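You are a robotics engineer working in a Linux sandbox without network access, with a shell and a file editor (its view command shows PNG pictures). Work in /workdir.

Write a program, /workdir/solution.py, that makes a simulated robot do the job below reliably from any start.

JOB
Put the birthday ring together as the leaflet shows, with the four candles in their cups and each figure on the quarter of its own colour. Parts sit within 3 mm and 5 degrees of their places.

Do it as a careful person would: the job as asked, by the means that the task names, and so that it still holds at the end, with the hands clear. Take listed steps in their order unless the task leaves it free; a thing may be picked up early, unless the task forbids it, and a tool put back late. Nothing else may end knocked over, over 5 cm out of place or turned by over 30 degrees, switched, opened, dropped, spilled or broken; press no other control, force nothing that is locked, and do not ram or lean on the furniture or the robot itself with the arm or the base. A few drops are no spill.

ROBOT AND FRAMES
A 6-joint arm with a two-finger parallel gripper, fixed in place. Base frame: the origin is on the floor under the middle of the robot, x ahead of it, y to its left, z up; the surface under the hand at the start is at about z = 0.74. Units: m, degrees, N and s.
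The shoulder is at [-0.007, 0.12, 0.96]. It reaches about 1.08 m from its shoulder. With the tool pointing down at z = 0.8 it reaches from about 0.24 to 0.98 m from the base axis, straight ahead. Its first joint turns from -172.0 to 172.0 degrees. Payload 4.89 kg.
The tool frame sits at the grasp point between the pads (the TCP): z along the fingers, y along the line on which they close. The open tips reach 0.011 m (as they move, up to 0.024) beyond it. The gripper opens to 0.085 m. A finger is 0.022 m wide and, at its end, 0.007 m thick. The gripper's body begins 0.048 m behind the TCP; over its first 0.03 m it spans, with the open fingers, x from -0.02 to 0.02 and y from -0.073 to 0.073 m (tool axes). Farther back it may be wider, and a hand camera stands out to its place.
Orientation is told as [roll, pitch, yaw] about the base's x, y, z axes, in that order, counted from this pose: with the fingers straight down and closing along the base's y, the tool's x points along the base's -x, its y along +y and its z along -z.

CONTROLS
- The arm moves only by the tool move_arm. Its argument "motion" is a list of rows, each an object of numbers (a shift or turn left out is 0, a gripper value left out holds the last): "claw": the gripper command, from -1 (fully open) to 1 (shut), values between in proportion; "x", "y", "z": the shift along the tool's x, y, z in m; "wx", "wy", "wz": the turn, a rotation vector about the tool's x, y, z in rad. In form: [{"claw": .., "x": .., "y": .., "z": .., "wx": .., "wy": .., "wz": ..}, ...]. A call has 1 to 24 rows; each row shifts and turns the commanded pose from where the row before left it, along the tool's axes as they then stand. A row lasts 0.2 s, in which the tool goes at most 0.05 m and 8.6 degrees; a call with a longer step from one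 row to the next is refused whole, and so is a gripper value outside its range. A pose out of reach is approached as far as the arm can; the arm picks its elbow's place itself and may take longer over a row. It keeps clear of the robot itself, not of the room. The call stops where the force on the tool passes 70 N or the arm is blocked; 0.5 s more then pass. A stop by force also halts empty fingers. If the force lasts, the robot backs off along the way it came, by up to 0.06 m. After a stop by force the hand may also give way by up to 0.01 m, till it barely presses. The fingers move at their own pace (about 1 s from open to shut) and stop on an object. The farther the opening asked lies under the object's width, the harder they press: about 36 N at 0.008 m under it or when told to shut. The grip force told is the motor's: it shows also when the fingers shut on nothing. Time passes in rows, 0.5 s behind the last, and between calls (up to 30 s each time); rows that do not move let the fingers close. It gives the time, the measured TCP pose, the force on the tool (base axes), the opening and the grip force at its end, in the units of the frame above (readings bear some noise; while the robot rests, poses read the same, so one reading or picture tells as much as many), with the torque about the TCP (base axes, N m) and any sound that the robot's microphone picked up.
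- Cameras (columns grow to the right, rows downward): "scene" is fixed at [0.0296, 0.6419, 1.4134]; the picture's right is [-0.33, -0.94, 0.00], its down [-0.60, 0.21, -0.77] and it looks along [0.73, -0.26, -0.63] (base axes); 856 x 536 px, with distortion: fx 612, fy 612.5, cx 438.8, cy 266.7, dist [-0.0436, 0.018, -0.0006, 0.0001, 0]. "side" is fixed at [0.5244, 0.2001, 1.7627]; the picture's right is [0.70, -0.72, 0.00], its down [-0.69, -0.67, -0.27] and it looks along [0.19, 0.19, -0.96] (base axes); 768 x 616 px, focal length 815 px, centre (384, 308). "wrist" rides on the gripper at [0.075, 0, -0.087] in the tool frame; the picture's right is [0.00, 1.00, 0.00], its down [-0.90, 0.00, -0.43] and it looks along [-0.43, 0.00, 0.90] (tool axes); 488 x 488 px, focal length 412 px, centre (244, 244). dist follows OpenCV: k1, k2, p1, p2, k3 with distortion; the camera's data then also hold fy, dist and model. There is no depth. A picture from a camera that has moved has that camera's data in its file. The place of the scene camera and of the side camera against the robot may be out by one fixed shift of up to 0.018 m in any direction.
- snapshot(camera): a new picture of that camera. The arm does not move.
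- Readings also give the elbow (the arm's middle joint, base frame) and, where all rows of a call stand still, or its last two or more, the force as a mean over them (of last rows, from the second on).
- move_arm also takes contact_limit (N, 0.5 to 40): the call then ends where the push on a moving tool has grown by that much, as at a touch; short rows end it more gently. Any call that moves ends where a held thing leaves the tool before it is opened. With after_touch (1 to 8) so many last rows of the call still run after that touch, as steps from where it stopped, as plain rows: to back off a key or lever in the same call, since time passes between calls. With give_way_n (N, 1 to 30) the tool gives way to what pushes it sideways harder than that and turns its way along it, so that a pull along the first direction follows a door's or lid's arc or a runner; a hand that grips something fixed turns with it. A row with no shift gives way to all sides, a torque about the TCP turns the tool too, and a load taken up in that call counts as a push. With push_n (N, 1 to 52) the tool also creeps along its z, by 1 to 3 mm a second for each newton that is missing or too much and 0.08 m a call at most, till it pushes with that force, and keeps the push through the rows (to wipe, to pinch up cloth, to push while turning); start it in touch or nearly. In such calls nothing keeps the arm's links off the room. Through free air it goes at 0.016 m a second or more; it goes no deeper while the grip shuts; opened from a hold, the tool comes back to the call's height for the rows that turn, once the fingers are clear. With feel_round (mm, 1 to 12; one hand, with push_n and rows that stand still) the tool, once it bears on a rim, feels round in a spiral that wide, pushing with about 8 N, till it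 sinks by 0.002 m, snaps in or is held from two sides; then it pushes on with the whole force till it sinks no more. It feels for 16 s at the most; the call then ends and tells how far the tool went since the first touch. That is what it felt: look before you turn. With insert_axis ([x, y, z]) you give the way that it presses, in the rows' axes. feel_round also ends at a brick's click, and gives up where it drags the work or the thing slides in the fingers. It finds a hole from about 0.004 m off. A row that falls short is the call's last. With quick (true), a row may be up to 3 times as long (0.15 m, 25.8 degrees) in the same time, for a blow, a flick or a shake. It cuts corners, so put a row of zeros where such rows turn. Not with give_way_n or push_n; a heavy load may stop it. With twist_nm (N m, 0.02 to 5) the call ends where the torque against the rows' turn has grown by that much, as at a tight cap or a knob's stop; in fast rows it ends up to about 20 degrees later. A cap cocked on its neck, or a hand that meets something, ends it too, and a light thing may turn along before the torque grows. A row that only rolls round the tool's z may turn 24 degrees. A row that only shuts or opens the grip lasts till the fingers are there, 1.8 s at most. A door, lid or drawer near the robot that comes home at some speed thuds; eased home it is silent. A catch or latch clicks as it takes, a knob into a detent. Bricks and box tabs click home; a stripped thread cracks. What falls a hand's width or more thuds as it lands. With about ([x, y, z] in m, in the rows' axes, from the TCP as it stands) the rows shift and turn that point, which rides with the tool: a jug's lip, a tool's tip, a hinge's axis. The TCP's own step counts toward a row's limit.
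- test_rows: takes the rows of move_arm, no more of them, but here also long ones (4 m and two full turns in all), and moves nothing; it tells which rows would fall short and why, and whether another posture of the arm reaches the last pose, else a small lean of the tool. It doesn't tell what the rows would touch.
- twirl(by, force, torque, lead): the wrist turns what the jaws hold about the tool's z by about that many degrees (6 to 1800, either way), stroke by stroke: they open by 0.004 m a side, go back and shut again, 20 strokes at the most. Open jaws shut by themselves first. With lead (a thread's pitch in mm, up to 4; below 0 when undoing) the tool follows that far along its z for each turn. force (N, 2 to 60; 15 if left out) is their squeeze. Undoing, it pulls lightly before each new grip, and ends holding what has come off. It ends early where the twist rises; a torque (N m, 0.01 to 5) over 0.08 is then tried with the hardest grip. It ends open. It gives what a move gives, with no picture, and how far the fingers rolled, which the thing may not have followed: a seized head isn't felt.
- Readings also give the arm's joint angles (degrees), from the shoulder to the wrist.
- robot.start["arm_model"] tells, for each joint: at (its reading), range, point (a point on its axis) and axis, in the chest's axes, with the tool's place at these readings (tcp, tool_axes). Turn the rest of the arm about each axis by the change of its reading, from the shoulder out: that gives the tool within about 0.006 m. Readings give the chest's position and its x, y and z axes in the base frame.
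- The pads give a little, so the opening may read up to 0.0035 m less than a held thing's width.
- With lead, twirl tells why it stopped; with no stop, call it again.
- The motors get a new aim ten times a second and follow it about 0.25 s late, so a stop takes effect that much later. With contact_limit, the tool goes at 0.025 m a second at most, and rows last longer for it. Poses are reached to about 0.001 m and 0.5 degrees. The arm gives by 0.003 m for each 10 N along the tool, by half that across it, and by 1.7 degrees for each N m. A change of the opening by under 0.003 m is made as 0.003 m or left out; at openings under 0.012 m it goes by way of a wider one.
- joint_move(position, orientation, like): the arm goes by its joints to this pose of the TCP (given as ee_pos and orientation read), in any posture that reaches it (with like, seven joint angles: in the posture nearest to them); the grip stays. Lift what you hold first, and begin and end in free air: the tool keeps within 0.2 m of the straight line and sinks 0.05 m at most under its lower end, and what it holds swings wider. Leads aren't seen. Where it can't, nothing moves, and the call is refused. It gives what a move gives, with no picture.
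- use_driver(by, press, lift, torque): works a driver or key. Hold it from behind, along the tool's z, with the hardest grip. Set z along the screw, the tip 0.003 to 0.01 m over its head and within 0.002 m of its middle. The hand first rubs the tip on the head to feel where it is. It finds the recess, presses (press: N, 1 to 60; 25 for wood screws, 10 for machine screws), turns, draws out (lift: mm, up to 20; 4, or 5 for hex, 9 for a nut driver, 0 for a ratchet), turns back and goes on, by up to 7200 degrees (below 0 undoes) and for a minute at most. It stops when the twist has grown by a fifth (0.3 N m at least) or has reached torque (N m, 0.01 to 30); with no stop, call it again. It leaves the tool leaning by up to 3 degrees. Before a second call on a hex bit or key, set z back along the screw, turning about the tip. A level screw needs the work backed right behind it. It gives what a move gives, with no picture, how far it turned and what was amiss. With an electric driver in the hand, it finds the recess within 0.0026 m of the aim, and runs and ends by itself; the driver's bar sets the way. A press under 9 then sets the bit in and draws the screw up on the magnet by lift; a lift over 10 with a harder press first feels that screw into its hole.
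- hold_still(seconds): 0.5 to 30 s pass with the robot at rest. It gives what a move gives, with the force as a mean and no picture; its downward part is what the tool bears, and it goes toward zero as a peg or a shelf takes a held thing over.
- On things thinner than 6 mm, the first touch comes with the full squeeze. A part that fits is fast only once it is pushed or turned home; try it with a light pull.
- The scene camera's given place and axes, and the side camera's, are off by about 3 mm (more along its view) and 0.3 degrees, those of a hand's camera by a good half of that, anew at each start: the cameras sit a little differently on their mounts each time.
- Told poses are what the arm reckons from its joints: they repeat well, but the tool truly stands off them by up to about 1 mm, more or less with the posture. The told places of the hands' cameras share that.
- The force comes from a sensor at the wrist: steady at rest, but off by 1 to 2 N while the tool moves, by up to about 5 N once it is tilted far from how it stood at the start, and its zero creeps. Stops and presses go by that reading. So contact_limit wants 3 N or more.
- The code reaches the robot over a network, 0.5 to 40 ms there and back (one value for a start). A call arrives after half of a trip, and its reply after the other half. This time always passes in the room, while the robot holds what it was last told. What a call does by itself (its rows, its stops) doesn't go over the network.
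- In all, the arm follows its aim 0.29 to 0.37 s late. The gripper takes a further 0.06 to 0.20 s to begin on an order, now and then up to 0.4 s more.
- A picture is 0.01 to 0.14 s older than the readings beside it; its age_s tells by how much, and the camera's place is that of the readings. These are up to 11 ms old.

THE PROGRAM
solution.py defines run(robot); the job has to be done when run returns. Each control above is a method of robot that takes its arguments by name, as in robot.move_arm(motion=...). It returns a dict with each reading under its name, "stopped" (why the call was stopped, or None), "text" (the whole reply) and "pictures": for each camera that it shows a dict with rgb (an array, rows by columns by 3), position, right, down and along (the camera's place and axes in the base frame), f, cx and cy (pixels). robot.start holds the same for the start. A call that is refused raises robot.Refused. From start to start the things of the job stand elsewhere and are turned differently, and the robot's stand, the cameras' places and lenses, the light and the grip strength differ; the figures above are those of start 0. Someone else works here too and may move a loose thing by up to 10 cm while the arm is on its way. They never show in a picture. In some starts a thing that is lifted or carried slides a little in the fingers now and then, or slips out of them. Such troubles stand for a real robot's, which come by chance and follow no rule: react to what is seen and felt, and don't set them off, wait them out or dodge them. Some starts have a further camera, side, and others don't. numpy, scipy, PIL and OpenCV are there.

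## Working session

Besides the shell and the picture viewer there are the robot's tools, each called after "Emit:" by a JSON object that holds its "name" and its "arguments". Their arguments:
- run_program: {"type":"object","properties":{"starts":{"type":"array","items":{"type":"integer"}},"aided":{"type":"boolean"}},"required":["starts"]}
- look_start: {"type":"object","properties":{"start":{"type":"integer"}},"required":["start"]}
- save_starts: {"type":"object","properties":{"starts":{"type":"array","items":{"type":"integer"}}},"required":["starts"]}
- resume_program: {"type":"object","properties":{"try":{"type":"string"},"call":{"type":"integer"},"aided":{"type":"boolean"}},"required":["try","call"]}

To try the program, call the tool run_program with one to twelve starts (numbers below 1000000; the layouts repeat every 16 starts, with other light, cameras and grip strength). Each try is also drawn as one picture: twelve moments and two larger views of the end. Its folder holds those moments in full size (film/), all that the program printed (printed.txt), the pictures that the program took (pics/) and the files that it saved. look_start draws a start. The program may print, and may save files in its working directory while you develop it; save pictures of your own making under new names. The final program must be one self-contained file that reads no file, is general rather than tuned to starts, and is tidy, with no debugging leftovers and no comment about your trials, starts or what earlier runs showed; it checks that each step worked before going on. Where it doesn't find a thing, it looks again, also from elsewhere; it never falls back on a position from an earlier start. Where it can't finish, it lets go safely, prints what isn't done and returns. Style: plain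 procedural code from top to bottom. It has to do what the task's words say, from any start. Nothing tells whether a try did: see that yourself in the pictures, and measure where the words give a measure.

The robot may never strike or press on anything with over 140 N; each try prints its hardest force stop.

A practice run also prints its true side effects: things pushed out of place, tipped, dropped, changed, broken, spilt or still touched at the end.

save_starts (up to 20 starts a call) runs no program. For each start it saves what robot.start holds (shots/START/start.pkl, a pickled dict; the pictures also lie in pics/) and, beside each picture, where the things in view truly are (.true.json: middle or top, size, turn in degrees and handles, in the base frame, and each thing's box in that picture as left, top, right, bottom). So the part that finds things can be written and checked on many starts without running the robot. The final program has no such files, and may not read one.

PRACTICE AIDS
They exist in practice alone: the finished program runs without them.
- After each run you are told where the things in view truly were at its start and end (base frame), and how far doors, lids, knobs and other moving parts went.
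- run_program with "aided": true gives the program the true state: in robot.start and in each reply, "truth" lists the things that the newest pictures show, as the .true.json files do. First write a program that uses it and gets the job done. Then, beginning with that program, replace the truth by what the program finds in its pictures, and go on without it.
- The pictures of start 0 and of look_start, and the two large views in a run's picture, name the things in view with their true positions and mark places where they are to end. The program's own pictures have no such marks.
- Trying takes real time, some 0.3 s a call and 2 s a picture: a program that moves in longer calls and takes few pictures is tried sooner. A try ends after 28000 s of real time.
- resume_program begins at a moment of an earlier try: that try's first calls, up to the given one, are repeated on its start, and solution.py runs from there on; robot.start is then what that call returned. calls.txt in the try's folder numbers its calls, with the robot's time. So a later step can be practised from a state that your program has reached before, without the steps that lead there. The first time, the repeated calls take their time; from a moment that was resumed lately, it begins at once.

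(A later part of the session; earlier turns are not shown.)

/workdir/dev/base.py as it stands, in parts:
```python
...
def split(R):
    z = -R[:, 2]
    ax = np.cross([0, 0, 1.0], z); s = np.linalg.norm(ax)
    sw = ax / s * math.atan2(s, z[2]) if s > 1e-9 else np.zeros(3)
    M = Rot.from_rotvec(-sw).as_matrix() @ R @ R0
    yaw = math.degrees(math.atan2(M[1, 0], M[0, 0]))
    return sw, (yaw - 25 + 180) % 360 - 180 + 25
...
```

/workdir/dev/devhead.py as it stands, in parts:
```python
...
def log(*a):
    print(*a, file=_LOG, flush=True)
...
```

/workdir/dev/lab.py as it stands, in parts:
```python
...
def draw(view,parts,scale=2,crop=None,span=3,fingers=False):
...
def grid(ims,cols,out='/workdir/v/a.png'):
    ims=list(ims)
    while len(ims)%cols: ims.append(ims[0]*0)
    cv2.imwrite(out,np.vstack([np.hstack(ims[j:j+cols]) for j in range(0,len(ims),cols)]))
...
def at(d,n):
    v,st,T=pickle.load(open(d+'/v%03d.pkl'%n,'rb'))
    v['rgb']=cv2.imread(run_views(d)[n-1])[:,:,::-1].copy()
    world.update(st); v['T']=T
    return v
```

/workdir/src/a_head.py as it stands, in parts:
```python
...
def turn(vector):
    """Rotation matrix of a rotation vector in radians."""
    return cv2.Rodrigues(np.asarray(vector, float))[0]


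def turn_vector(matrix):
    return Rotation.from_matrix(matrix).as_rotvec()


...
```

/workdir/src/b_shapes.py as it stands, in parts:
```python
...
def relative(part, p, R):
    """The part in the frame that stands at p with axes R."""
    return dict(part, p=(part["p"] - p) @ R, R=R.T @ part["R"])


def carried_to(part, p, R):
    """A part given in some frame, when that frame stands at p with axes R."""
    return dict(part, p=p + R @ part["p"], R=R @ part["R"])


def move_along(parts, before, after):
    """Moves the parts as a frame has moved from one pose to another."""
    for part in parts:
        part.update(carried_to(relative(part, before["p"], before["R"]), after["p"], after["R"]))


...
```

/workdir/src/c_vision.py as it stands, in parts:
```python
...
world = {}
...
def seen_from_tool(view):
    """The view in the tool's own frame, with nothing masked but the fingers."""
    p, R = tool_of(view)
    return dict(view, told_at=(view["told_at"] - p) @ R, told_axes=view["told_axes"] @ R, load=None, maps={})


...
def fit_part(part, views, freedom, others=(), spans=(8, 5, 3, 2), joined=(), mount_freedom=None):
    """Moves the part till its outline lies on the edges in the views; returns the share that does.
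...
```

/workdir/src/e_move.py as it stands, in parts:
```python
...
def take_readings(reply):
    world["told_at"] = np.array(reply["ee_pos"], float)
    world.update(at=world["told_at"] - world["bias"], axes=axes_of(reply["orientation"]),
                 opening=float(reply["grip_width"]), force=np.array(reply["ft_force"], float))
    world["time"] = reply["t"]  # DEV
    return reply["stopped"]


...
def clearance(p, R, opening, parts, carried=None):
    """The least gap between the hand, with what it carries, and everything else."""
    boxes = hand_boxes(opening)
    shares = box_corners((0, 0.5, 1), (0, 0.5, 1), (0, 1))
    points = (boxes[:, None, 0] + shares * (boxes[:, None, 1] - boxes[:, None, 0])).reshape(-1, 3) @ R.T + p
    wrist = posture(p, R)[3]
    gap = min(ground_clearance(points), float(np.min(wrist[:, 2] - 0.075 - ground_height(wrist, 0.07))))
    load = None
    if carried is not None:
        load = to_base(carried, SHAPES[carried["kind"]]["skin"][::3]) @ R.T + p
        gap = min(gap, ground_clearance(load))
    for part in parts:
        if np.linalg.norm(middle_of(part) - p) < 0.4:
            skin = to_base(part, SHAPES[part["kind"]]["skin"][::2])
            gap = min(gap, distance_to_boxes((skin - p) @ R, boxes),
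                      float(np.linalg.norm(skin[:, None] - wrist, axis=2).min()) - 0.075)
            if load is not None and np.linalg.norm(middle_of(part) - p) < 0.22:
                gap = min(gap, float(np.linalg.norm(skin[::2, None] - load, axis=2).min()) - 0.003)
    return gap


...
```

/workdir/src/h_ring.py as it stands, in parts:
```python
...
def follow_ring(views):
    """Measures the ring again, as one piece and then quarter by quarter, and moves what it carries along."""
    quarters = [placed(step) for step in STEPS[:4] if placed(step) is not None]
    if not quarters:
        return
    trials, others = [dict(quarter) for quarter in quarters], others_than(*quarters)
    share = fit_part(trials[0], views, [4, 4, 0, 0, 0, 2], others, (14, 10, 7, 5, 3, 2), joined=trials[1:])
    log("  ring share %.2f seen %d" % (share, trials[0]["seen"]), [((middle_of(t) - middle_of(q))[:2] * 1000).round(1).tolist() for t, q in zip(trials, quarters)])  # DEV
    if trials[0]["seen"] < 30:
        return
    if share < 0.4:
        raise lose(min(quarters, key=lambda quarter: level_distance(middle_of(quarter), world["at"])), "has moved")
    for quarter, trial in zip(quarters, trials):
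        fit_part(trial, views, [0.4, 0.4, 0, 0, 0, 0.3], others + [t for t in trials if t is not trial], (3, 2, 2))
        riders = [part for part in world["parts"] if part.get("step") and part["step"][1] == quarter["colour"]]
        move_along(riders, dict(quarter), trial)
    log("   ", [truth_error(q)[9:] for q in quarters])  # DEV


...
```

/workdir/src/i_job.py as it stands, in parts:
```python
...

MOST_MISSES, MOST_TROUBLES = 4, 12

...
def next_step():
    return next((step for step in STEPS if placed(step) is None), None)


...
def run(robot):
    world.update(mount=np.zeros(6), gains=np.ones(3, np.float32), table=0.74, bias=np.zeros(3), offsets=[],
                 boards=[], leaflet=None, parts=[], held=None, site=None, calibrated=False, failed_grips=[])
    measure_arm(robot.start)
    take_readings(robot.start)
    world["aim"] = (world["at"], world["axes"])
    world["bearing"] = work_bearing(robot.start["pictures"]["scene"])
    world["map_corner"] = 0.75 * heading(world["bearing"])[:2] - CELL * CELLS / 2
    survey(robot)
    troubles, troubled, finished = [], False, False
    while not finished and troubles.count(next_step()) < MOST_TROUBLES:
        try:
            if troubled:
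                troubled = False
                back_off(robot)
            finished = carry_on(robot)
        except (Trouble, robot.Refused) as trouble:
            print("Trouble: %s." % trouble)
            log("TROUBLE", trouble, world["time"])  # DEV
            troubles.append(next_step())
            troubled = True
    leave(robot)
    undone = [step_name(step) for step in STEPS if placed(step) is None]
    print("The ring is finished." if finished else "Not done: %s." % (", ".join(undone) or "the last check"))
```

```bash
cd /workdir; grep -n -E "STEP|SET|FELT|in hand|gripped|TROUBLE|ring share|  seat|  line" runs/012_start3/log.txt | cut -c1-230 | sed -n 1,130p
```

```text
60:STEP ('quarter', 'red') red quarter p [0.6397 0.4648 0.74  ] tilt 0.0 yaw -51.93 cost 0.00 (0, 0, 90) True seat [0.5097 0.3348 0.74  ] time 54.0 7
70:  gripped [ -0.68 -25.55  25.16] 0.0514
74:  in hand red quarter kept 0.79 seen 135 [ -0.12 -27.27  25.13] [0.   0.05 0.64] TRUE err [-3.   0.8  0. ] tilt 0 yaw -53.0 | free 0.88 [ -0.19 -27.35  24.52] [ 0.18 -0.25  0.72] 
78:  in hand red quarter kept 0.79 seen 134 [ -0.11 -27.28  25.13] [-0.  0. -0.] TRUE err [-3.1  1.1  0.4] tilt 0 yaw -52.0 | free 0.83 [ -0.21 -27.41  24.52] [ 0.27 -0.35  0.08] 
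79:  line [-1.27  0.83] -0.34
81:  line [0.16 0.21] -0.1
83:SET red quarter 4 left [0.26 0.51 0.33] F [0.4 0.4 0.5]
87:  seat red quarter p [0.5098 0.3356 0.7412] tilt 0.5 yaw -52.21 share 0.96 seen 306 [0.15 0.79 1.24] TRUE err [-2.5  1.   0.6] tilt 0 yaw -52.0
118:STEP ('quarter', 'yellow') yellow quarter p [0.3676 0.6112 0.759 ] tilt 0.0 yaw -46.65 cost 0.00 (0, 0, 90) True seat [0.5121 0.3354 0.74  ] time 114.8 9
129:  gripped [  0.41 -25.75  24.13] 0.0511
133:  in hand yellow quarter kept 0.98 seen 127 [  0.36 -25.94  24.16] [0.   0.   0.04] TRUE err [-0.1  0.4  0.2] tilt 0 yaw 37.0 | free 0.97 [  0.3  -26.02  24.15] [ 0.25 -0.15  0.02] 
134:  ring share 1.00 seen 91 [[0.1, -0.3]]
139:  in hand yellow quarter kept 0.97 seen 134 [  0.35 -25.94  24.16] [ 0. -0.  0.] TRUE err [-0.3  0.5 -0.1] tilt 0 yaw 37.0 | free 0.97 [  0.3  -26.01  24.16] [ 0.24 -0.14 -0.02] 
140:  ring share 1.00 seen 90 [[0.0, -0.0]]
142:  line [-0.4   1.57] -0.27
144:  line [-0.57  0.32] -0.16
146:  line [ 0.44 -0.1 ] 0.14
148:  line [-0.39 -0.35] 0.14
150:  line [0.19 0.28] 0.14
152:SET yellow quarter 4 left [0.39 0.54 0.12] F [-0.1  0.2 -0.1]
156:  ring share 1.00 seen 53 [[0.5, 0.6]]
158:  seat yellow quarter p [0.5129 0.3361 0.7403] tilt 0.1 yaw 37.81 share 1.00 seen 302 [ 0.59 -0.07  0.32] TRUE err [-0.4  0.7  0.3] tilt 0 yaw 38.0
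159:STEP ('quarter', 'green') green quarter p [0.8318 0.2112 0.759 ] tilt 0.0 yaw -44.26 cost 0.00 (0, 0, 90) True seat [0.5129 0.3354 0.74  ] time 156.0 9
169:  gripped [ -0.24 -25.3   23.93] 0.0511
174:  in hand green quarter kept 0.96 seen 122 [  0.37 -25.98  24.  ] [ 0.   -0.07  0.  ] TRUE err [-0.2  0.   0.7] tilt 0 yaw 127.0 | free 0.95 [  0.26 -26.02  24.1 ] [ 0.18 -0.29 -0.08] 
175:  ring share 1.00 seen 114 [[0.1, -0.5], [0.1, -0.1]]
180:  in hand green quarter kept 0.95 seen 126 [  0.36 -25.98  24.  ] [-0.  0.  0.] TRUE err [-0.7  0.  -0. ] tilt 0 yaw 127.0 | free 0.94 [  0.27 -26.01  24.15] [ 0.15 -0.15 -0.08] 
181:  ring share 1.00 seen 116 [[0.0, -0.0], [0.0, 0.0]]
183:  line [-0.36  1.48] -0.08
185:  line [-0.4   0.31] -0.14
187:  line [-0.13 -0.45] -0.14
189:  line [0.14 0.19] 0.06
191:SET green quarter 4 left [0.04 0.39 0.28] F [-0.2 -0.1  1.1]
195:  ring share 1.00 seen 55 [[-0.4, 0.4], [-0.4, 0.5]]
197:  seat green quarter p [0.5127 0.3361 0.7395] tilt 0.2 yaw 127.36 share 0.96 seen 296 [ 0.33  0.47 -0.52] TRUE err [-0.3  1.2 -0.4] tilt 0 yaw 127.0
198:STEP ('quarter', 'blue') blue quarter p [0.4329 0.6732 0.759 ] tilt 0.0 yaw -46.78 cost 0.00 (0, 0, 90) True seat [0.5121 0.3357 0.74  ] time 194.8 11
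209:  gripped [  0.13 -26.02  24.44] 0.0514
213:  in hand blue quarter kept 0.98 seen 126 [ -0.13 -25.84  24.49] [-0.   -0.05 -0.05] TRUE err [-0.2  0.3  0.2] tilt 0 yaw -142.0 | free 0.99 [ -0.22 -25.82  24.55] [ 0.02 -0.21 -0.11] 
214:  ring share 0.89 seen 110 [[0.3, -0.2], [0.3, 0.1], [-0.0, 0.2]]
219:  in hand blue quarter kept 0.98 seen 122 [ -0.13 -25.84  24.5 ] [-0. -0.  0.] TRUE err [-0.5  0.9  0.5] tilt 0 yaw -142.0 | free 0.95 [ -0.19 -25.96  24.47] [ 0.31 -0.14 -0.01] 
220:  ring share 0.86 seen 142 [[-0.4, 0.5], [-0.5, -0.3], [0.2, -0.4]]
222:  line [0.11 0.74] 0.02
224:  line [-0.56  0.22] -0.04
226:  line [ 0.04 -0.08] -0.04
228:SET blue quarter 4 left [0.56 0.09 0.25] F [0.1 0.3 0.5]
232:  ring share 0.86 seen 113 [[0.1, -0.2], [-0.0, -1.0], [0.8, -1.1]]
234:  seat blue quarter p [0.5126 0.3357 0.7401] tilt 0.4 yaw -142.37 share 1.00 seen 294 [-0.04  0.45  0.09] TRUE err [-1.2  1.  -0.3] tilt 0 yaw -142.0
235:STEP ('cup', 'red') cup p [0.5909 0.6464 0.759 ] tilt 0.0 yaw 49.40 cost 0.01 (45, 0, 0) True seat [0.5994 0.3593 0.762 ] time 231.3 11
246:  gripped [-0.32  0.49 42.25] 0.017
250:  in hand cup kept 0.87 seen 70 [-0.6  -0.06 42.24] [ 0.01  0.12 -0.  ] TRUE err [-0.2 -0.2 -0.4] tilt 0 yaw -76.0 | free 0.97 [-2.15 -0.19 44.16] [ 0.06 -1.04  0.  ] 
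251:  ring share 0.87 seen 513 [[0.1, -0.5], [0.2, 0.5], [-0.8, 0.7], [-0.9, -0.3]]
256:  in hand cup kept 0.93 seen 70 [-0.6  -0.06 42.24] [0. 0. 0.] TRUE err [-0.4  0.8 -0.1] tilt 0 yaw -77.0 | free 0.99 [-2.15 -0.17 44.13] [ 0.12 -1.16  0.01] 
257:  ring share 0.89 seen 747 [[-0.1, 0.1], [-0.1, -0.1], [0.1, -0.1], [0.1, 0.0]]
259:  line [0.2  0.84] 0.0
261:  line [0.06 0.6 ] 0.0
263:  line [-0.14 -0.  ] 0.0
265:SET cup 4 left [ 0.26  0.2  -0.1 ] F [0.  0.1 0.7]
269:  ring share 0.93 seen 447 [[-0.3, -0.0], [-0.3, -0.3], [0.0, -0.3], [0.0, -0.0]]
271:  seat cup p [0.5995 0.359  0.7613] tilt 0.5 yaw -23.04 share 1.00 seen 127 [ 0.24  0.04 -0.69] TRUE err [-0.5  0.  -0.7] tilt 0 yaw -77.0
272:STEP ('cup', 'yellow') cup p [0.5443 0.6021 0.759 ] tilt 0.0 yaw 62.07 cost 0.01 (45, 0, 0) True seat [0.4888 0.4225 0.762 ] time 267.4 12
281:  gripped [ 0.04 -0.92 43.24] 0.017
285:  in hand cup kept 0.62 seen 73 [-0.23 -0.36 43.23] [0.02 0.03 0.  ] TRUE err [-0.9 -0.1 -0.1] tilt 0 yaw -168.0 | free 0.86 [-1.86 -0.37 47.69] [ 0.14  1.22 -0.  ] SLID
286:  ring share 0.94 seen 501 [[0.0, 0.3], [0.0, 0.5], [-0.1, 0.5], [-0.1, 0.3]]
291:  in hand cup kept 0.86 seen 79 [-1.86 -0.37 47.69] [ 0. -0. -0.] TRUE err [-0.7 -1.8 -4.7] tilt 1 yaw -169.0 | free 0.88 [-2.42 -0.35 48.39] [-0.02 -0.22  0.  ] 
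292:  ring share 0.95 seen 713 [[0.0, 0.0], [0.0, 0.0], [0.0, 0.0], [0.0, 0.0]]
294:  line [0.34 0.34] 0.0
296:  line [0.17 0.55] 0.0
298:  line [-0.53  0.05] 0.0
300:  line [0.37 0.15] 0.0
302:  line [-0.33  0.05] 0.0
304:SET cup 4 left [-0.11 -0.53  7.9 ] F [0.3 0.  0.3]
306:SET cup 10 left [-0.23 -0.45 -4.31] F [-0.4 -0.3  2.7]
310:  ring share 0.79 seen 409 [[-0.2, 1.8], [-0.3, 1.1], [0.4, 1.0], [0.5, 1.7]]
312:  seat cup p [0.4885 0.4242 0.7611] tilt 0.2 yaw 143.75 share 0.89 seen 127 [ 0.02 -0.05 -0.93] TRUE err [-0.5  0.2 -0.9] tilt 0 yaw -169.0
313:STEP ('cup', 'green') cup p [0.4977 0.5579 0.759 ] tilt 0.0 yaw 62.62 cost 0.01 (45, 0, 0) True seat [0.4259 0.3136 0.762 ] time 303.4 13
322:  gripped [ 0.61 -0.34 42.43] 0.017
326:  in hand cup kept 0.84 seen 74 [ 0.45 -0.29 42.43] [0.02 0.17 0.  ] TRUE err [-0.1  0.4 -0.6] tilt 0 yaw -77.0 | free 0.96 [-0.85 -0.31 44.21] [ 0.05 -1.04  0.  ] 
327:  ring share 0.75 seen 435 [[-0.3, -1.3], [-0.3, -1.1], [-0.4, -1.1], [-0.5, -1.3]]
332:  in hand cup kept 0.84 seen 74 [ 0.45 -0.29 42.43] [0. 0. 0.] TRUE err [-0.4  0.7 -0.1] tilt 0 yaw -77.0 | free 0.94 [-0.89 -0.26 44.28] [ 0.06 -1.19  0.  ] 
333:  ring share 0.88 seen 617 [[-0.0, 0.0], [-0.0, -0.0], [-0.0, -0.0], [-0.0, 0.0]]
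335:  line [0.95 0.32] 0.0
337:  line [ 0.19 -0.02] 0.0
339:SET cup 4 left [ 0.39 -0.02 -0.18] F [-0.3 -0.2  0. ]
343:  ring share 0.95 seen 376 [[-0.2, 0.1], [-0.2, 0.0], [-0.1, -0.0], [-0.1, 0.1]]
345:  seat cup p [0.4258 0.3125 0.7614] tilt 0.3 yaw -34.53 share 1.00 seen 127 [ 0.21  0.09 -0.57] TRUE err [-0.2  0.5 -0.6] tilt 0 yaw -77.0
346:STEP ('cup', 'blue') cup p [0.4513 0.5141 0.759 ] tilt 0.0 yaw 26.73 cost 0.01 (45, 0, 0) True seat [0.5359 0.249  0.762 ] time 334.1 14
356:  gripped [-0.64 -0.02 42.55] 0.017
360:  in hand cup kept 0.71 seen 70 [-0.68 -0.25 42.55] [-0.02 -0.04 -0.  ] TRUE err [0.2 0.4 0.4] tilt 0 yaw 15.0 | free 0.97 [-2.6  -0.14 44.87] [ 0.1  -0.74  0.  ] SLID
361:  ring share 0.91 seen 410 [[-0.3, 0.3], [-0.4, -0.5], [0.4, -0.6], [0.5, 0.2]]
366:  in hand cup kept 0.98 seen 66 [-2.6  -0.15 44.87] [-0. -0. -0.] TRUE err [-1.3  1.7 -1.6] tilt 1 yaw 16.0 | free 0.97 [-2.97 -0.25 45.29] [-0.03 -0.55 -0.  ] 
367:  ring share 0.92 seen 605 [[-0.0, -0.0], [-0.0, 0.1], [-0.1, 0.1], [-0.1, 0.0]]
369:  line [1.24 0.89] 0.0
371:  line [0.09 0.11] 0.0
373:SET cup 4 left [-0.03  0.38 10.47] F [-0.1  0.5  0.3]
375:SET cup 10 left [-0.03  0.48 10.27] F [-0.1  0.8  0.3]
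376:TROUBLE the cup did not go home 360.7
380:  in hand cup kept 0.99 seen 68 [-2.6  -0.21 44.87] [ 0.02 -0.05  0.  ] TRUE err [-0.8  1.9 -2.1] tilt 1 yaw 16.0 | free 0.96 [-3.05 -0.21 45.37] [-0.01 -0.56 -0.  ] 
381:  ring share 0.94 seen 438 [[0.1, 0.1], [0.1, 0.0], [0.1, 0.0], [0.1, 0.0]]
386:  in hand cup kept 0.99 seen 68 [-2.6  -0.22 44.87] [ 0. -0.  0.] TRUE err [-1.   2.3 -2.2] tilt 1 yaw 16.0 | free 0.94 [-2.99 -0.27 45.32] [-0.1  -0.48 -0.01] 
387:  ring share 0.96 seen 624 [[0.1, -0.0], [0.1, 0.1], [-0.1, 0.1], [-0.1, -0.0]]
389:  line [1.49 0.43] 0.0
391:  line [0.4  0.16] 0.0
393:  line [0.1  0.16] 0.0
395:SET cup 4 left [-0.02  0.24 10.38] F [0.1 0.7 0.3]
397:SET cup 10 left [-0.2   0.56  9.88] F [-0.1  0.7  0.2]
398:TROUBLE the cup did not go home 376.2
402:  in hand cup kept 0.99 seen 68 [-2.6  -0.24 44.87] [ 0.01 -0.06 -0.  ] TRUE err [-0.9  1.5 -2. ] tilt 1 yaw 16.0 | free 0.96 [-3.05 -0.22 45.38] [-0.01 -0.54 -0.  ] 
403:  ring share 0.93 seen 448 [[0.0, -0.4], [0.0, -0.4], [0.1, -0.4], [0.1, -0.4]]
408:  in hand cup kept 0.99 seen 68 [-2.6  -0.24 44.87] [ 0. -0.  0.] TRUE err [-0.8  2.5 -2.3] tilt 1 yaw 16.0 | free 0.96 [-2.97 -0.27 45.27] [-0.1  -0.42 -0.01] 
409:  ring share 0.95 seen 616 [[0.0, 0.0], [0.0, 0.1], [-0.0, 0.1], [-0.0, 0.0]]
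411:  line [ 1.64 -0.11] 0.0
413:  line [ 0.02 -0.22] 0.0
415:SET cup 4 left [ 0.1   0.05 10.57] F [-0.1  0.6 -0.2]
417:SET cup 10 left [-0.3   0.75  9.77] F [0.1 0.5 0.1]
418:TROUBLE the cup did not go home 390.6
422:  in hand cup kept 0.97 seen 68 [-2.61 -0.24 44.87] [ 0.01 -0.04  0.  ] TRUE err [-0.9  2.  -2. ] tilt 1 yaw 16.0 | free 0.94 [-3.04 -0.23 45.37] [-0.04 -0.45 -0.  ] 
423:  ring share 0.95 seen 456 [[-0.3, 0.2], [-0.4, 0.1], [-0.3, 0.1], [-0.3, 0.2]]
428:  in hand cup kept 0.99 seen 68 [-2.61 -0.24 44.87] [-0. -0. -0.] TRUE err [-1.2  1.8 -2.3] tilt 1 yaw 16.0 | free 0.97 [-2.96 -0.27 45.26] [-0.11 -0.37 -0.01] 
429:  ring share 0.97 seen 631 [[-0.0, 0.1], [-0.0, 0.0], [0.0, 0.0], [0.0, 0.0]]
431:  line [ 1.47 -0.03] 0.0
433:  line [0.84 0.29] 0.0
435:  line [-0.06 -0.61] 0.0
437:  line [ 0.14 -0.21] 0.0
439:SET cup 4 left [ 0.01  0.26 10.37] F [ 0.5  0.9 -0.1]
441:SET cup 10 left [-0.19  0.86  9.27] F [0.1 1.3 0.5]
442:TROUBLE the cup did not go home 407.3
447:  line [ 0.81 -0.72] 0.0
449:  line [-0.19  0.68] 0.0
451:  line [ 0.51 -0.32] 0.0
453:  line [0.29 0.  ] 0.0
```

```bash
cd /workdir
grep -n -E "STEP|FELT|TROUBLE|  seat|examined" runs/012_start3/log.txt | cut -c1-200 | sed -n 16,60p; du -sh runs/012_start3; df -h /workdir | tail -1
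```

```text
376:TROUBLE the cup did not go home 360.7
398:TROUBLE the cup did not go home 376.2
418:TROUBLE the cup did not go home 390.6
442:TROUBLE the cup did not go home 407.3
458:TROUBLE the cup did not go back into its hole 426.6
480:  seat cup p [0.4874 0.4247 0.766 ] tilt 0.6 yaw -29.36 share 0.31 seen 26 [ 0.03 -0.02  3.97] TRUE err [-1.6  0.7  4. ] tilt 0 yaw -169.0
546:  seat cup p [0.4884 0.4249 0.7622] tilt 0.6 yaw 73.75 share 0.85 seen 547 [-0.05  0.15  0.18] TRUE err [-0.6  0.9  0.2] tilt 0 yaw -169.0
655:  examined cup p [0.1789 0.5776 0.7521] tilt 67.1 yaw 52.40 0.55 TRUE err [-0.7  0.9 -1.3] tilt 66 yaw -48.0
656:STEP ('cup', 'blue') cup p [0.1789 0.5776 0.7521] tilt 67.1 yaw 52.40 cost 1.51 (0, -25, 0) True seat [0.5363 0.2491 0.762 ] time 621.7 26
696:TROUBLE the cup did not go home 655.6
718:TROUBLE the cup did not go home 670.2
742:TROUBLE the cup did not go home 686.0
764:TROUBLE the cup did not go home 700.6
947:STEP ('quarter', 'yellow') yellow quarter p [0.515 0.336 0.74 ] tilt 0.0 yaw 38.39 cost 0.00 (0, 0, 90) False seat [1.2903 1.4184 0.74  ] time 875.2 38
951:TROUBLE the yellow quarter is not where it was 884.7
989:STEP ('quarter', 'yellow') yellow quarter p [0.513  0.3378 0.74  ] tilt 0.0 yaw 38.23 cost 0.00 (0, 0, 90) False seat [1.2903 1.4184 0.74  ] time 903.9 39
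1100:STEP ('quarter', 'yellow') yellow quarter p [0.3709 0.4033 0.74  ] tilt 0.0 yaw 56.65 cost 0.00 (0, 0, 90) False seat [1.2903 1.4184 0.74  ] time 1027.2 67
1144:STEP ('quarter', 'yellow') yellow quarter p [0.2691 0.5377 0.74  ] tilt 0.0 yaw 67.10 cost 0.00 (0, 0, 90) False seat [1.2903 1.4184 0.74  ] time 1084.9 85
1188:STEP ('quarter', 'yellow') yellow quarter p [0.2645 0.5481 0.74  ] tilt 0.0 yaw 72.40 cost 0.00 (0, 0, 90) False seat [1.2903 1.4184 0.74  ] time 1139.1 101
1239:  examined yellow quarter p [0.2633 0.5478 0.7388] tilt 1.0 yaw 72.38 0.83 TRUE err [-0.2  0.1  0.1] tilt 0 yaw 72.0
1240:STEP ('quarter', 'yellow') yellow quarter p [0.2633 0.5478 0.7388] tilt 1.0 yaw 72.38 cost 0.00 (0, 0, 90) False seat [1.2903 1.4184 0.74  ] time 1208.3 118
1291:  examined yellow quarter p [0.2639 0.5483 0.7403] tilt 0.1 yaw 72.35 0.89 TRUE err [-0.9 -0.3  0.3] tilt 0 yaw 72.0
1292:STEP ('quarter', 'yellow') yellow quarter p [0.2639 0.5483 0.7403] tilt 0.1 yaw 72.35 cost 0.00 (0, 0, 90) False seat [1.2903 1.4184 0.74  ] time 1277.9 135
1336:STEP ('quarter', 'yellow') yellow quarter p [0.2644 0.5478 0.74  ] tilt 0.1 yaw 72.59 cost 0.00 (0, 0, 90) False seat [1.2903 1.4184 0.74  ] time 1335.0 152
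1380:STEP ('quarter', 'yellow') yellow quarter p [0.2654 0.5473 0.74  ] tilt 0.3 yaw 72.72 cost 0.00 (0, 0, 90) False seat [1.2903 1.4184 0.74  ] time 1391.1 170
1424:STEP ('quarter', 'yellow') yellow quarter p [0.2653 0.5477 0.74  ] tilt 0.4 yaw 73.09 cost 0.00 (0, 0, 90) False seat [1.2903 1.4184 0.74  ] time 1448.1 189
1467:STEP ('quarter', 'yellow') yellow quarter p [0.2661 0.5474 0.74  ] tilt 0.0 yaw 72.73 cost 0.00 (0, 0, 90) False seat [1.2903 1.4184 0.74  ] time 1501.6 205
1510:STEP ('quarter', 'yellow') yellow quarter p [0.2662 0.5463 0.74  ] tilt 0.3 yaw 72.56 cost 0.00 (0, 0, 90) False seat [1.2903 1.4184 0.74  ] time 1556.4 222
1560:  examined yellow quarter p [0.2662 0.5459 0.7397] tilt 0.3 yaw 72.53 0.89 TRUE err [-0.6  0.1  0.1] tilt 0 yaw 73.0
1561:STEP ('quarter', 'yellow') yellow quarter p [0.2662 0.5459 0.7397] tilt 0.3 yaw 72.53 cost 0.00 (0, 0, 90) False seat [1.2903 1.4184 0.74  ] time 1624.8 239
1605:STEP ('quarter', 'yellow') yellow quarter p [0.2639 0.5481 0.74  ] tilt 0.0 yaw 72.52 cost 0.00 (0, 0, 90) False seat [1.2903 1.4184 0.74  ] time 1679.9 254
1649:STEP ('quarter', 'yellow') yellow quarter p [0.2647 0.5478 0.74  ] tilt 0.2 yaw 72.80 cost 0.00 (0, 0, 90) False seat [1.2903 1.4184 0.74  ] time 1735.5 271
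1693:STEP ('quarter', 'yellow') yellow quarter p [0.2645 0.5465 0.74  ] tilt 0.1 yaw 72.39 cost 0.00 (0, 0, 90) False seat [1.2903 1.4184 0.74  ] time 1790.1 287
1736:STEP ('quarter', 'yellow') yellow quarter p [0.2647 0.5465 0.74  ] tilt 0.0 yaw 72.60 cost 0.00 (0, 0, 90) False seat [1.2903 1.4184 0.74  ] time 1845.3 304
1779:STEP ('quarter', 'yellow') yellow quarter p [0.2643 0.5461 0.74  ] tilt 0.0 yaw 72.54 cost 0.00 (0, 0, 90) False seat [1.2903 1.4184 0.74  ] time 1899.8 321
1822:STEP ('quarter', 'yellow') yellow quarter p [0.2647 0.5458 0.74  ] tilt 0.0 yaw 72.50 cost 0.00 (0, 0, 90) False seat [1.2903 1.4184 0.74  ] time 1953.7 337
1865:STEP ('quarter', 'yellow') yellow quarter p [0.2648 0.5448 0.74  ] tilt 0.0 yaw 72.39 cost 0.00 (0, 0, 90) False seat [1.2903 1.4184 0.74  ] time 2008.4 354
1909:STEP ('quarter', 'yellow') yellow quarter p [0.2652 0.5472 0.74  ] tilt 0.0 yaw 72.58 cost 0.00 (0, 0, 90) False seat [1.2903 1.4184 0.74  ] time 2064.6 372
1960:  examined yellow quarter p [0.2646 0.5471 0.7398] tilt 0.2 yaw 72.30 0.88 TRUE err [-0.1  0.5  0.1] tilt 0 yaw 72.0
1961:STEP ('quarter', 'yellow') yellow quarter p [0.2646 0.5471 0.7398] tilt 0.2 yaw 72.30 cost 0.00 (0, 0, 90) False seat [1.2903 1.4184 0.74  ] time 2134.4 389
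2005:STEP ('quarter', 'yellow') yellow quarter p [0.2648 0.548  0.74  ] tilt 0.0 yaw 72.33 cost 0.00 (0, 0, 90) False seat [1.2903 1.4184 0.74  ] time 2190.1 405
2049:STEP ('quarter', 'yellow') yellow quarter p [0.2658 0.5473 0.74  ] tilt 0.0 yaw 72.35 cost 0.00 (0, 0, 90) False seat [1.2903 1.4184 0.74  ] time 2245.0 422
2092:STEP ('quarter', 'yellow') yellow quarter p [0.266 0.547 0.74 ] tilt 0.1 yaw 72.46 cost 0.00 (0, 0, 90) False seat [1.2903 1.4184 0.74  ] time 2300.2 440
2143:  examined yellow quarter p [0.266  0.5462 0.7391] tilt 0.7 yaw 72.45 0.84 TRUE err [-0.6  0.4  0.2] tilt 0 yaw 72.0
2144:STEP ('quarter', 'yellow') yellow quarter p [0.266  0.5462 0.7391] tilt 0.7 yaw 72.45 cost 0.00 (0, 0, 90) False seat [1.2903 1.4184 0.74  ] time 2369.7 457
741M	runs/012_start3
/dev/vda        252G  3.0G   79G   4% /
```

```bash
cd /workdir; grep -n -E "STEP|SET|FELT|in hand|gripped|TROUBLE|  seat" runs/012_start13/log.txt | cut -c1-230 | sed -n 25,115p
```

```text
231:STEP ('cup', 'red') cup p [0.5606 0.6135 0.759 ] tilt 0.0 yaw 61.90 cost 0.01 (45, 0, 0) True seat [0.6541 0.3738 0.762 ] time 235.0 12
242:  gripped [-0.63 -0.07 43.31] 0.0172
247:  in hand cup kept 0.97 seen 73 [-0.92 -0.16 43.3 ] [0.   0.13 0.  ] TRUE err [-1.7  0.4 -0.1] tilt 0 yaw 95.0 | free 0.97 [-2.51 -0.16 45.31] [-0.02 -1.   -0.  ] 
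253:  in hand cup kept 0.99 seen 73 [-0.92 -0.16 43.3 ] [0. 0. 0.] TRUE err [-1.1  0.4 -0.2] tilt 0 yaw 95.0 | free 0.97 [-2.3  -0.17 45.04] [-0.02 -1.02 -0.  ] 
262:SET cup 4 left [-0.4   0.13 -0.02] F [0.2 0.6 0.6]
268:  seat cup p [0.6539 0.3736 0.7621] tilt 0.6 yaw -177.03 share 0.99 seen 127 [-0.26 -0.03  0.09] TRUE err [-1.   0.6  0.1] tilt 0 yaw 95.0
269:STEP ('cup', 'yellow') cup p [0.5135 0.57   0.759 ] tilt 0.0 yaw 71.36 cost 0.01 (45, 0, 0) True seat [0.554  0.4514 0.762 ] time 274.4 13
280:  gripped [ 0.56 -0.57 43.01] 0.0172
284:  in hand cup kept 0.57 seen 76 [-0.18 -0.24 42.98] [0.02 0.1  0.  ] TRUE err [-0.8 -0.3  0.4] tilt 0 yaw -176.0 | free 0.88 [-1.65 -0.22 47.45] [ 0.07  1.71 -0.01] SLID
290:  in hand cup kept 0.85 seen 85 [-1.65 -0.22 47.45] [ 0. -0. -0.] TRUE err [-0.4 -1.7 -3.8] tilt 2 yaw -176.0 | free 0.84 [-2.19 -0.18 48.26] [-0.   -0.12  0.  ] 
299:SET cup 4 left [ 0.11 -0.58  7.43] F [-0.3  0.2  0.2]
301:SET cup 10 left [ 0.28 -0.59 -4.07] F [-1.1 -0.4  3.8]
307:  seat cup p [0.554  0.4525 0.761 ] tilt 0.4 yaw -72.50 share 0.89 seen 131 [ 0.03 -0.02 -0.97] TRUE err [-1.  -0.4 -1. ] tilt 0 yaw -176.0
308:STEP ('cup', 'green') cup p [0.4668 0.5264 0.759 ] tilt 0.0 yaw 48.67 cost 0.01 (45, 0, 0) True seat [0.4765 0.3511 0.762 ] time 313.5 13
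317:  gripped [ 0.11 -0.8  42.91] 0.0172
321:  in hand cup kept 0.89 seen 74 [-0.27 -0.28 42.91] [ 0.02  0.18 -0.  ] TRUE err [-0.7  0.6 -0.1] tilt 0 yaw -85.0 | free 0.87 [-0.99 -0.23 43.95] [-0.    0.33 -0.  ] 
327:  in hand cup kept 0.93 seen 73 [-0.27 -0.28 42.91] [ 0.  0. -0.] TRUE err [-0.6 -0.   0.2] tilt 0 yaw -85.0 | free 0.88 [-0.7  -0.1  43.59] [ 0.09  0.08 -0.  ] 
338:SET cup 4 left [-0.23  0.06 -0.2 ] F [ 0.3 -0.4  0.4]
344:  seat cup p [0.4761 0.3508 0.7615] tilt 0.1 yaw 52.42 share 1.00 seen 127 [-0.05  0.25 -0.55] TRUE err [ 0.1  0.8 -0.5] tilt 0 yaw -85.0
345:STEP ('cup', 'blue') cup p [0.4197 0.4829 0.759 ] tilt 0.0 yaw 73.80 cost 0.01 (45, 0, 0) True seat [0.5764 0.2725 0.762 ] time 347.3 14
355:  gripped [ 0.45  0.3  42.71] 0.0172
359:  in hand cup kept 0.81 seen 74 [ 0.22  0.15 42.71] [-0.05  0.18  0.  ] TRUE err [-1.3  1.1  0.3] tilt 0 yaw 5.0 | free 0.96 [-1.34 -0.14 44.91] [-0.07 -0.43 -0.  ] 
365:  in hand cup kept 0.88 seen 74 [ 0.21  0.15 42.71] [ 0.  0. -0.] TRUE err [-1.   0.8 -0.2] tilt 0 yaw 5.0 | free 0.97 [-1.32 -0.12 44.71] [-0.05 -0.96 -0.  ] 
374:SET cup 4 left [-0.28 -0.05  0.3 ] F [0.  0.1 0.9]
380:  seat cup p [0.5762 0.2721 0.7614] tilt 0.2 yaw 135.31 share 1.00 seen 127 [-0.21  0.13 -0.56] TRUE err [-0.8  0.1 -0.6] tilt 0 yaw 5.0
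381:STEP ('toadstool', 'red') toadstool p [0.7495 0.157  0.759 ] tilt 0.0 yaw 26.07 cost 0.01 (15, 0, 0) True seat [0.6197 0.4338 0.762 ] time 378.6 15
391:  gripped [ 0.08 -0.76 49.41] 0.0376
396:  in hand toadstool kept 0.83 seen 102 [-0.31 -0.36 49.44] [ 0.06 -0.38 -0.  ] TRUE err [-1.2  0.3  0.3] tilt 0 yaw 171.0 | free 0.84 [-0.85 -0.28 50.06] [-0.06 -0.68 -0.  ] 
402:  in hand toadstool kept 0.72 seen 102 [-0.31 -0.36 49.44] [-0. -0. -0.] TRUE err [-1.   1.   0.4] tilt 1 yaw 171.0 | free 0.85 [-0.85 -0.32 50.27] [ 0.07 -0.21  0.  ] 
411:SET toadstool 4 left [-0.01  0.31 11.47] F [ 0.  -0.3 -0.2]
413:SET toadstool 10 left [0.69 0.41 0.27] F [0.  0.2 1.1]
419:  seat toadstool p [0.6215 0.434  0.7616] tilt 0.6 yaw 149.98 share 0.71 seen 138 [ 0.04  0.02 -0.41] TRUE err [-0.6  0.1 -0.1] tilt 0 yaw 171.0
420:STEP ('beehive', 'yellow') beehive p [0.3052 0.6129 0.759 ] tilt 0.0 yaw -78.20 cost 0.01 (60, 0, 0) True seat [0.4954 0.419  0.762 ] time 417.8 17
431:  gripped [ 0.18 -0.16 40.81] 0.032
435:  in hand beehive kept 0.76 seen 86 [-0.66 -0.01 40.79] [-0.08 -0.12  0.  ] TRUE err [-0.8  0.1  0.5] tilt 0 yaw -147.0 | free 0.79 [-1.66  0.02 41.38] [ 0.06 -1.31  0.  ] 
441:  in hand beehive kept 0.66 seen 86 [-0.66 -0.01 40.79] [-0. -0.  0.] TRUE err [-0.3 -0.5  1. ] tilt 0 yaw -146.0 | free 0.73 [-1.62  0.11 41.9 ] [ 0.02 -0.43  0.  ] 
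456:SET beehive 4 left [ 0.06 -0.09 11.02] F [-0.4 -0.4 -0.3]
458:SET beehive 10 left [0.   0.17 0.22] F [ 0.6 -0.2  1.2]
464:  seat beehive p [0.4943 0.4184 0.7624] tilt 0.8 yaw 148.87 share 0.75 seen 191 [ 0.2  -0.09  0.38] TRUE err [-0.9  0.4  0. ] tilt 0 yaw -146.0
465:STEP ('spruce', 'green') spruce p [0.8119 0.0923 0.759 ] tilt 0.0 yaw -142.46 cost 0.01 (0, 0, 0) True seat [0.5098 0.2911 0.762 ] time 461.0 18
475:  gripped [-0.07  0.5  39.01] 0.0356
479:  in hand spruce kept 0.58 seen 117 [ 0.28 -0.16 39.02] [0.01 0.03 0.  ] TRUE err [-0.3  1.2  1.1] tilt 1 yaw 7.0 | free 0.58 [-1.43  0.14 38.01] [-0.75 -3.92 -0.03] 
485:  in hand spruce kept 0.46 seen 117 [ 0.28 -0.16 39.02] [-0.  0. -0.] TRUE err [-0.9  0.9  0.7] tilt 0 yaw 7.0 | free 0.44 [ 0.26  0.18 37.81] [-0.28 -1.38  0.07] 
500:SET spruce 4 left [ 0.1  -0.11  0.09] F [ 0.6 -0.2  0.9]
506:  seat spruce p [0.5096 0.291  0.7625] tilt 0.5 yaw -117.79 share 0.67 seen 162 [0.11 0.24 0.5 ] TRUE err [-0.5  0.9  1.1] tilt 0 yaw 7.0
507:STEP ('egg', 'blue') egg p [0.3631 0.5503 0.759 ] tilt 0.0 yaw 1.53 cost 0.01 (60, 0, 0) True seat [0.6356 0.3069 0.762 ] time 500.2 20
517:  gripped [ 0.43  0.19 43.22] 0.0316
521:  in hand egg kept 0.89 seen 114 [-0.52 -0.14 43.18] [-0.06 -0.06  0.  ] TRUE err [-1.3  0.7  0.8] tilt 0 yaw 35.0 | free 0.88 [-1.16 -0.08 42.45] [-0.21 -2.   -0.02] 
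527:  in hand egg kept 0.91 seen 113 [-0.51 -0.14 43.19] [-0. -0. -0.] TRUE err [-1.   0.6 -0.1] tilt 0 yaw 35.0 | free 0.89 [-0.61 -0.14 43.72] [-0.11  0.44  0.  ] 
544:SET egg 4 left [ 0.41 -0.04  0.23] F [0.3 0.  1. ]
550:  seat egg p [0.6365 0.3063 0.762 ] tilt 1.2 yaw 121.83 share 0.97 seen 155 [ 0.18 -0.19 -0.03] TRUE err [-0.7  0.5 -0.4] tilt 0 yaw 35.0
551:STEP ('candle', 'red') candle p [0.6923 0.2101 0.759 ] tilt 0.0 yaw 156.10 cost 0.00 (15, 0, 0) True seat [0.5954 0.3758 0.7797] time 538.1 21
561:  gripped [-0.11 -0.76 74.41] 0.0116
565:  in hand candle kept 0.83 seen 83 [-0.69 -0.7  74.39] [ 0.05 -0.29 -0.  ] TRUE err [-1.2  0.   0.2] tilt 0 yaw -39.0 | free 0.81 [ 0.07 -0.73 72.09] [ 0.23 -0.45  0.  ] 
572:  in hand candle kept 0.76 seen 83 [-0.69 -0.69 74.39] [-0. -0. -0.] TRUE err [-0.9  1.1  0.6] tilt 1 yaw -176.0 | free 0.72 [-0.08 -0.58 72.56] [ 0.08 -0.23  0.  ] 
586:SET candle 4 left [-0.03 -0.11 -5.13] F [0.1 0.3 0.3]
592:TROUBLE the candle does not sit home 577.4
619:  seat cup p [0.6545 0.3735 0.7623] tilt 0.5 yaw 25.47 share 0.81 seen 561 [-0.38  0.05  0.34] TRUE err [-0.5  0.5  0.3] tilt 0 yaw 94.0
620:  seat cup p [0.5542 0.4529 0.762 ] tilt 1.0 yaw 73.56 share 0.77 seen 549 [ 0.    0.3  -0.02] TRUE err [-0.8 -0.1 -0. ] tilt 0 yaw -177.0
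621:  seat toadstool p [0.6214 0.4338 0.7611] tilt 0.3 yaw -58.98 share 0.96 seen 643 [-0.11  0.08 -0.92] TRUE err [-0.5 -0.2 -0.6] tilt 0 yaw 171.0
622:  seat beehive p [0.4943 0.4187 0.7621] tilt 1.4 yaw -102.60 share 0.78 seen 903 [-0.13  0.28  0.08] TRUE err [-0.8  0.4 -0.3] tilt 0 yaw -146.0
647:STEP ('candle', 'red') candle p [0.5649 0.3649 0.7542] tilt 0.2 yaw -33.76 cost 0.01 (30, 0, 0) True seat [0.6547 0.3736 0.7785] time 619.0 26
657:  gripped [ 1.3   0.16 75.11] 0.0116
662:  in hand candle kept 0.36 seen 88 [ 1.32  0.25 75.12] [-0.02 -0.02 -0.  ] TRUE err [ 0.2 -0.1 -1. ] tilt 1 yaw -15.0 | free 0.69 [-10.33   1.24  73.73] [ 1.25 -7.28  0.21] SLID
668:  in hand candle kept 0.66 seen 128 [-10.33   1.24  73.73] [ 0. -0.  0.] TRUE err [-5.3 -2.4 -0.4] tilt 7 yaw -15.0 | free 0.76 [-19.08   1.01  70.41] [ 0.25 -5.28  0.08] 
676:SET candle 4 left [ 0.29  0.16 10.64] F [-0.4  0.3  1. ]
678:SET candle 10 left [ 0.39  0.26 10.64] F [0.1 0.2 1.5]
679:TROUBLE the candle did not go home 651.9
683:  in hand candle kept 0.66 seen 128 [-10.36   1.13  73.72] [0.16 0.   0.02] TRUE err [-4.3 -2.5  0.2] tilt 7 yaw -15.0 | free 0.74 [-16.9    1.    71.17] [ 0.3  -3.53  0.1 ] 
689:  in hand candle kept 0.64 seen 128 [-10.36   1.12  73.72] [ 0. -0.  0.] TRUE err [-5.3 -1.9 -0. ] tilt 7 yaw -15.0 | free 0.82 [-27.79   1.    67.05] [  0.11 -11.42   0.1 ] SLID
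690:TROUBLE the candle slid in the fingers 661.2
694:  in hand candle kept 0.88 seen 117 [-27.78   1.12  67.06] [-0.12  0.04 -0.04] TRUE err [-12.9  -4.    0.8] tilt 18 yaw -15.0 | free 0.56 [-27.3    1.3   67.42] [-0.8  -0.18 -0.47] 
700:  in hand candle kept 0.85 seen 117 [-27.78   1.12  67.06] [0. 0. 0.] TRUE err [-14.1  -3.    0.9] tilt 18 yaw -15.0 | free 0.63 [-27.55   1.37  67.42] [-0.78 -0.49 -0.47] 
708:SET candle 4 left [ 0.08 -0.04 -1.19] F [0.7 0.7 1.6]
714:TROUBLE the candle does not sit home 679.9
800:  seat cup p [0.4755 0.351  0.7621] tilt 0.8 yaw 107.37 share 0.94 seen 111 [-0.22  0.22  0.11] TRUE err [-0.5  0.   0.1] tilt 0 yaw -85.0
801:  seat spruce p [0.51   0.2915 0.7623] tilt 1.5 yaw -109.37 share 0.76 seen 280 [0.23 0.56 0.33] TRUE err [-0.2  0.9  0.9] tilt 0 yaw 7.0
886:  seat beehive p [0.494  0.4185 0.7631] tilt 0.9 yaw -143.13 share 0.72 seen 939 [0.08 0.32 1.14] TRUE err [-1.1  0.4  0.8] tilt 0 yaw -146.0
911:TROUBLE the cup is not where it was 876.6
935:  seat cup p [0.5762 0.2722 0.7621] tilt 1.0 yaw 11.08 share 0.65 seen 428 [-0.31 -0.13  0.09] TRUE err [-0.8  0.2  0.1] tilt 0 yaw 5.0
952:TROUBLE the egg cannot be gripped where it lies 897.7
1020:  seat egg p [0.6359 0.3065 0.7625] tilt 0.8 yaw 7.52 share 0.78 seen 450 [-0.12  0.12  0.54] TRUE err [-0.9  0.5  0.2] tilt 0 yaw 35.0
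1106:  seat beehive p [0.4941 0.4187 0.7633] tilt 1.4 yaw -132.80 share 0.73 seen 929 [0.09 0.46 1.29] TRUE err [-1.   0.4  0.9] tilt 0 yaw -146.0
1122:STEP ('candle', 'red') candle p [0.738  0.2547 0.759 ] tilt 0.0 yaw 139.78 cost 0.01 (15, 0, 0) True seat [0.6543 0.3738 0.7785] time 1043.6 59
1133:  gripped [ 0.01  0.14 74.45] 0.0116
1138:  in hand candle kept 0.63 seen 82 [-0.64  0.4  74.44] [-0.09 -0.31  0.  ] TRUE err [-0.5 -0.  -0.2] tilt 0 yaw 125.0 | free 0.73 [-0.76  0.47 73.83] [-0.58 -4.93 -0.07] 
1144:  in hand candle kept 0.62 seen 81 [-0.65  0.39 74.44] [ 0. -0.  0.] TRUE err [-0.1  0.2 -0.2] tilt 0 yaw 125.0 | free 0.66 [-1.65  0.44 76.34] [-0.14 -2.05 -0.07] 
1162:SET candle 4 left [ 0.03 -0.2  -5.79] F [-0.1 -0.7  0.4]
1168:TROUBLE the candle does not sit home 1094.3
1343:  seat beehive p [0.4942 0.4186 0.7631] tilt 1.2 yaw -135.11 share 0.72 seen 941 [-0.01  0.38  1.12] TRUE err [-1.   0.4  0.8] tilt 0 yaw -146.0
1358:STEP ('candle', 'red') candle p [0.7841 0.2992 0.759 ] tilt 0.0 yaw 146.03 cost 0.01 (15, 0, 0) True seat [0.6544 0.3738 0.7785] time 1268.4 73
```

```bash
cd /workdir; python3 - <<'E'
def sub(f,a,b):
    s=open(f).read(); assert s.count(a)==1,(f,a,s.count(a))
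    open(f,'w').write(s.replace(a,b))
sub('src/b_shapes.py','''    for part in parts:
        part.update(carried_to(relative(part, before["p"], before["R"]), after["p"], after["R"]))
''','''    spin = turn(turn_vector(after["R"] @ before["R"].T))
    shift = after["p"] - spin @ before["p"]
    for part in parts:
        part.update(carried_to(part, shift, spin))
''')
sub('src/h_ring.py','move_along(riders, dict(quarter), trial)','move_along(riders, quarter, trial)')
sub('src/e_move.py','''np.array(reply["ft_force"], float))
    world["time"] = reply["t"]  # DEV
''','''np.array(reply["ft_force"], float), time=reply["t"])
''')
sub('src/i_job.py','''MOST_MISSES, MOST_TROUBLES = 4, 12''','''MOST_MISSES, MOST_TROUBLES, MOST_SECONDS = 4, 12, 1300''')
sub('src/i_job.py','''troubles.count(next_step()) < MOST_TROUBLES:''','''troubles.count(next_step()) < MOST_TROUBLES and world["time"] < MOST_SECONDS:''')
E
cat > dev/t14.py <<'E'
# in-hand pictures of a run: t14.py dir kind [max]
exec(open('/workdir/dev/lab.py').read())
import re
def inhand_pics(d,kind,first=True):
    out=[];last=0;new=False
    for l in open(d+'/log.txt'):
        m=re.match(r' picture (\d+)',l)
        if m: last=int(m.group(1))
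        if l.startswith('  gripped'): new=0
        if l.startswith('  in hand '+kind):
            if new<2: out.append(last)
            new+=1
    return out
if __name__=='__main__':
    ims=[]
    for d in sys.argv[1].split(','):
        for n in inhand_pics(d,sys.argv[2])[:int(sys.argv[3])]:
            v=at(d,n); q=dict(world['in_hand']); w=seen_from_tool(v)
            fit_part(q,[w],[0.7,1.2,0.2,0.7,0.7,0.7],spans=(6,4,3,2,2))
            ims.append(draw(w,[q],scale=2.2 if q['kind']!='candle' else 1.2,crop=80 if q['kind']!='candle' else 150))
    grid(ims,4)
E
python3 dev/t14.py runs/012_start3,runs/012_start13 cup 6
```

```text
(no output)
```

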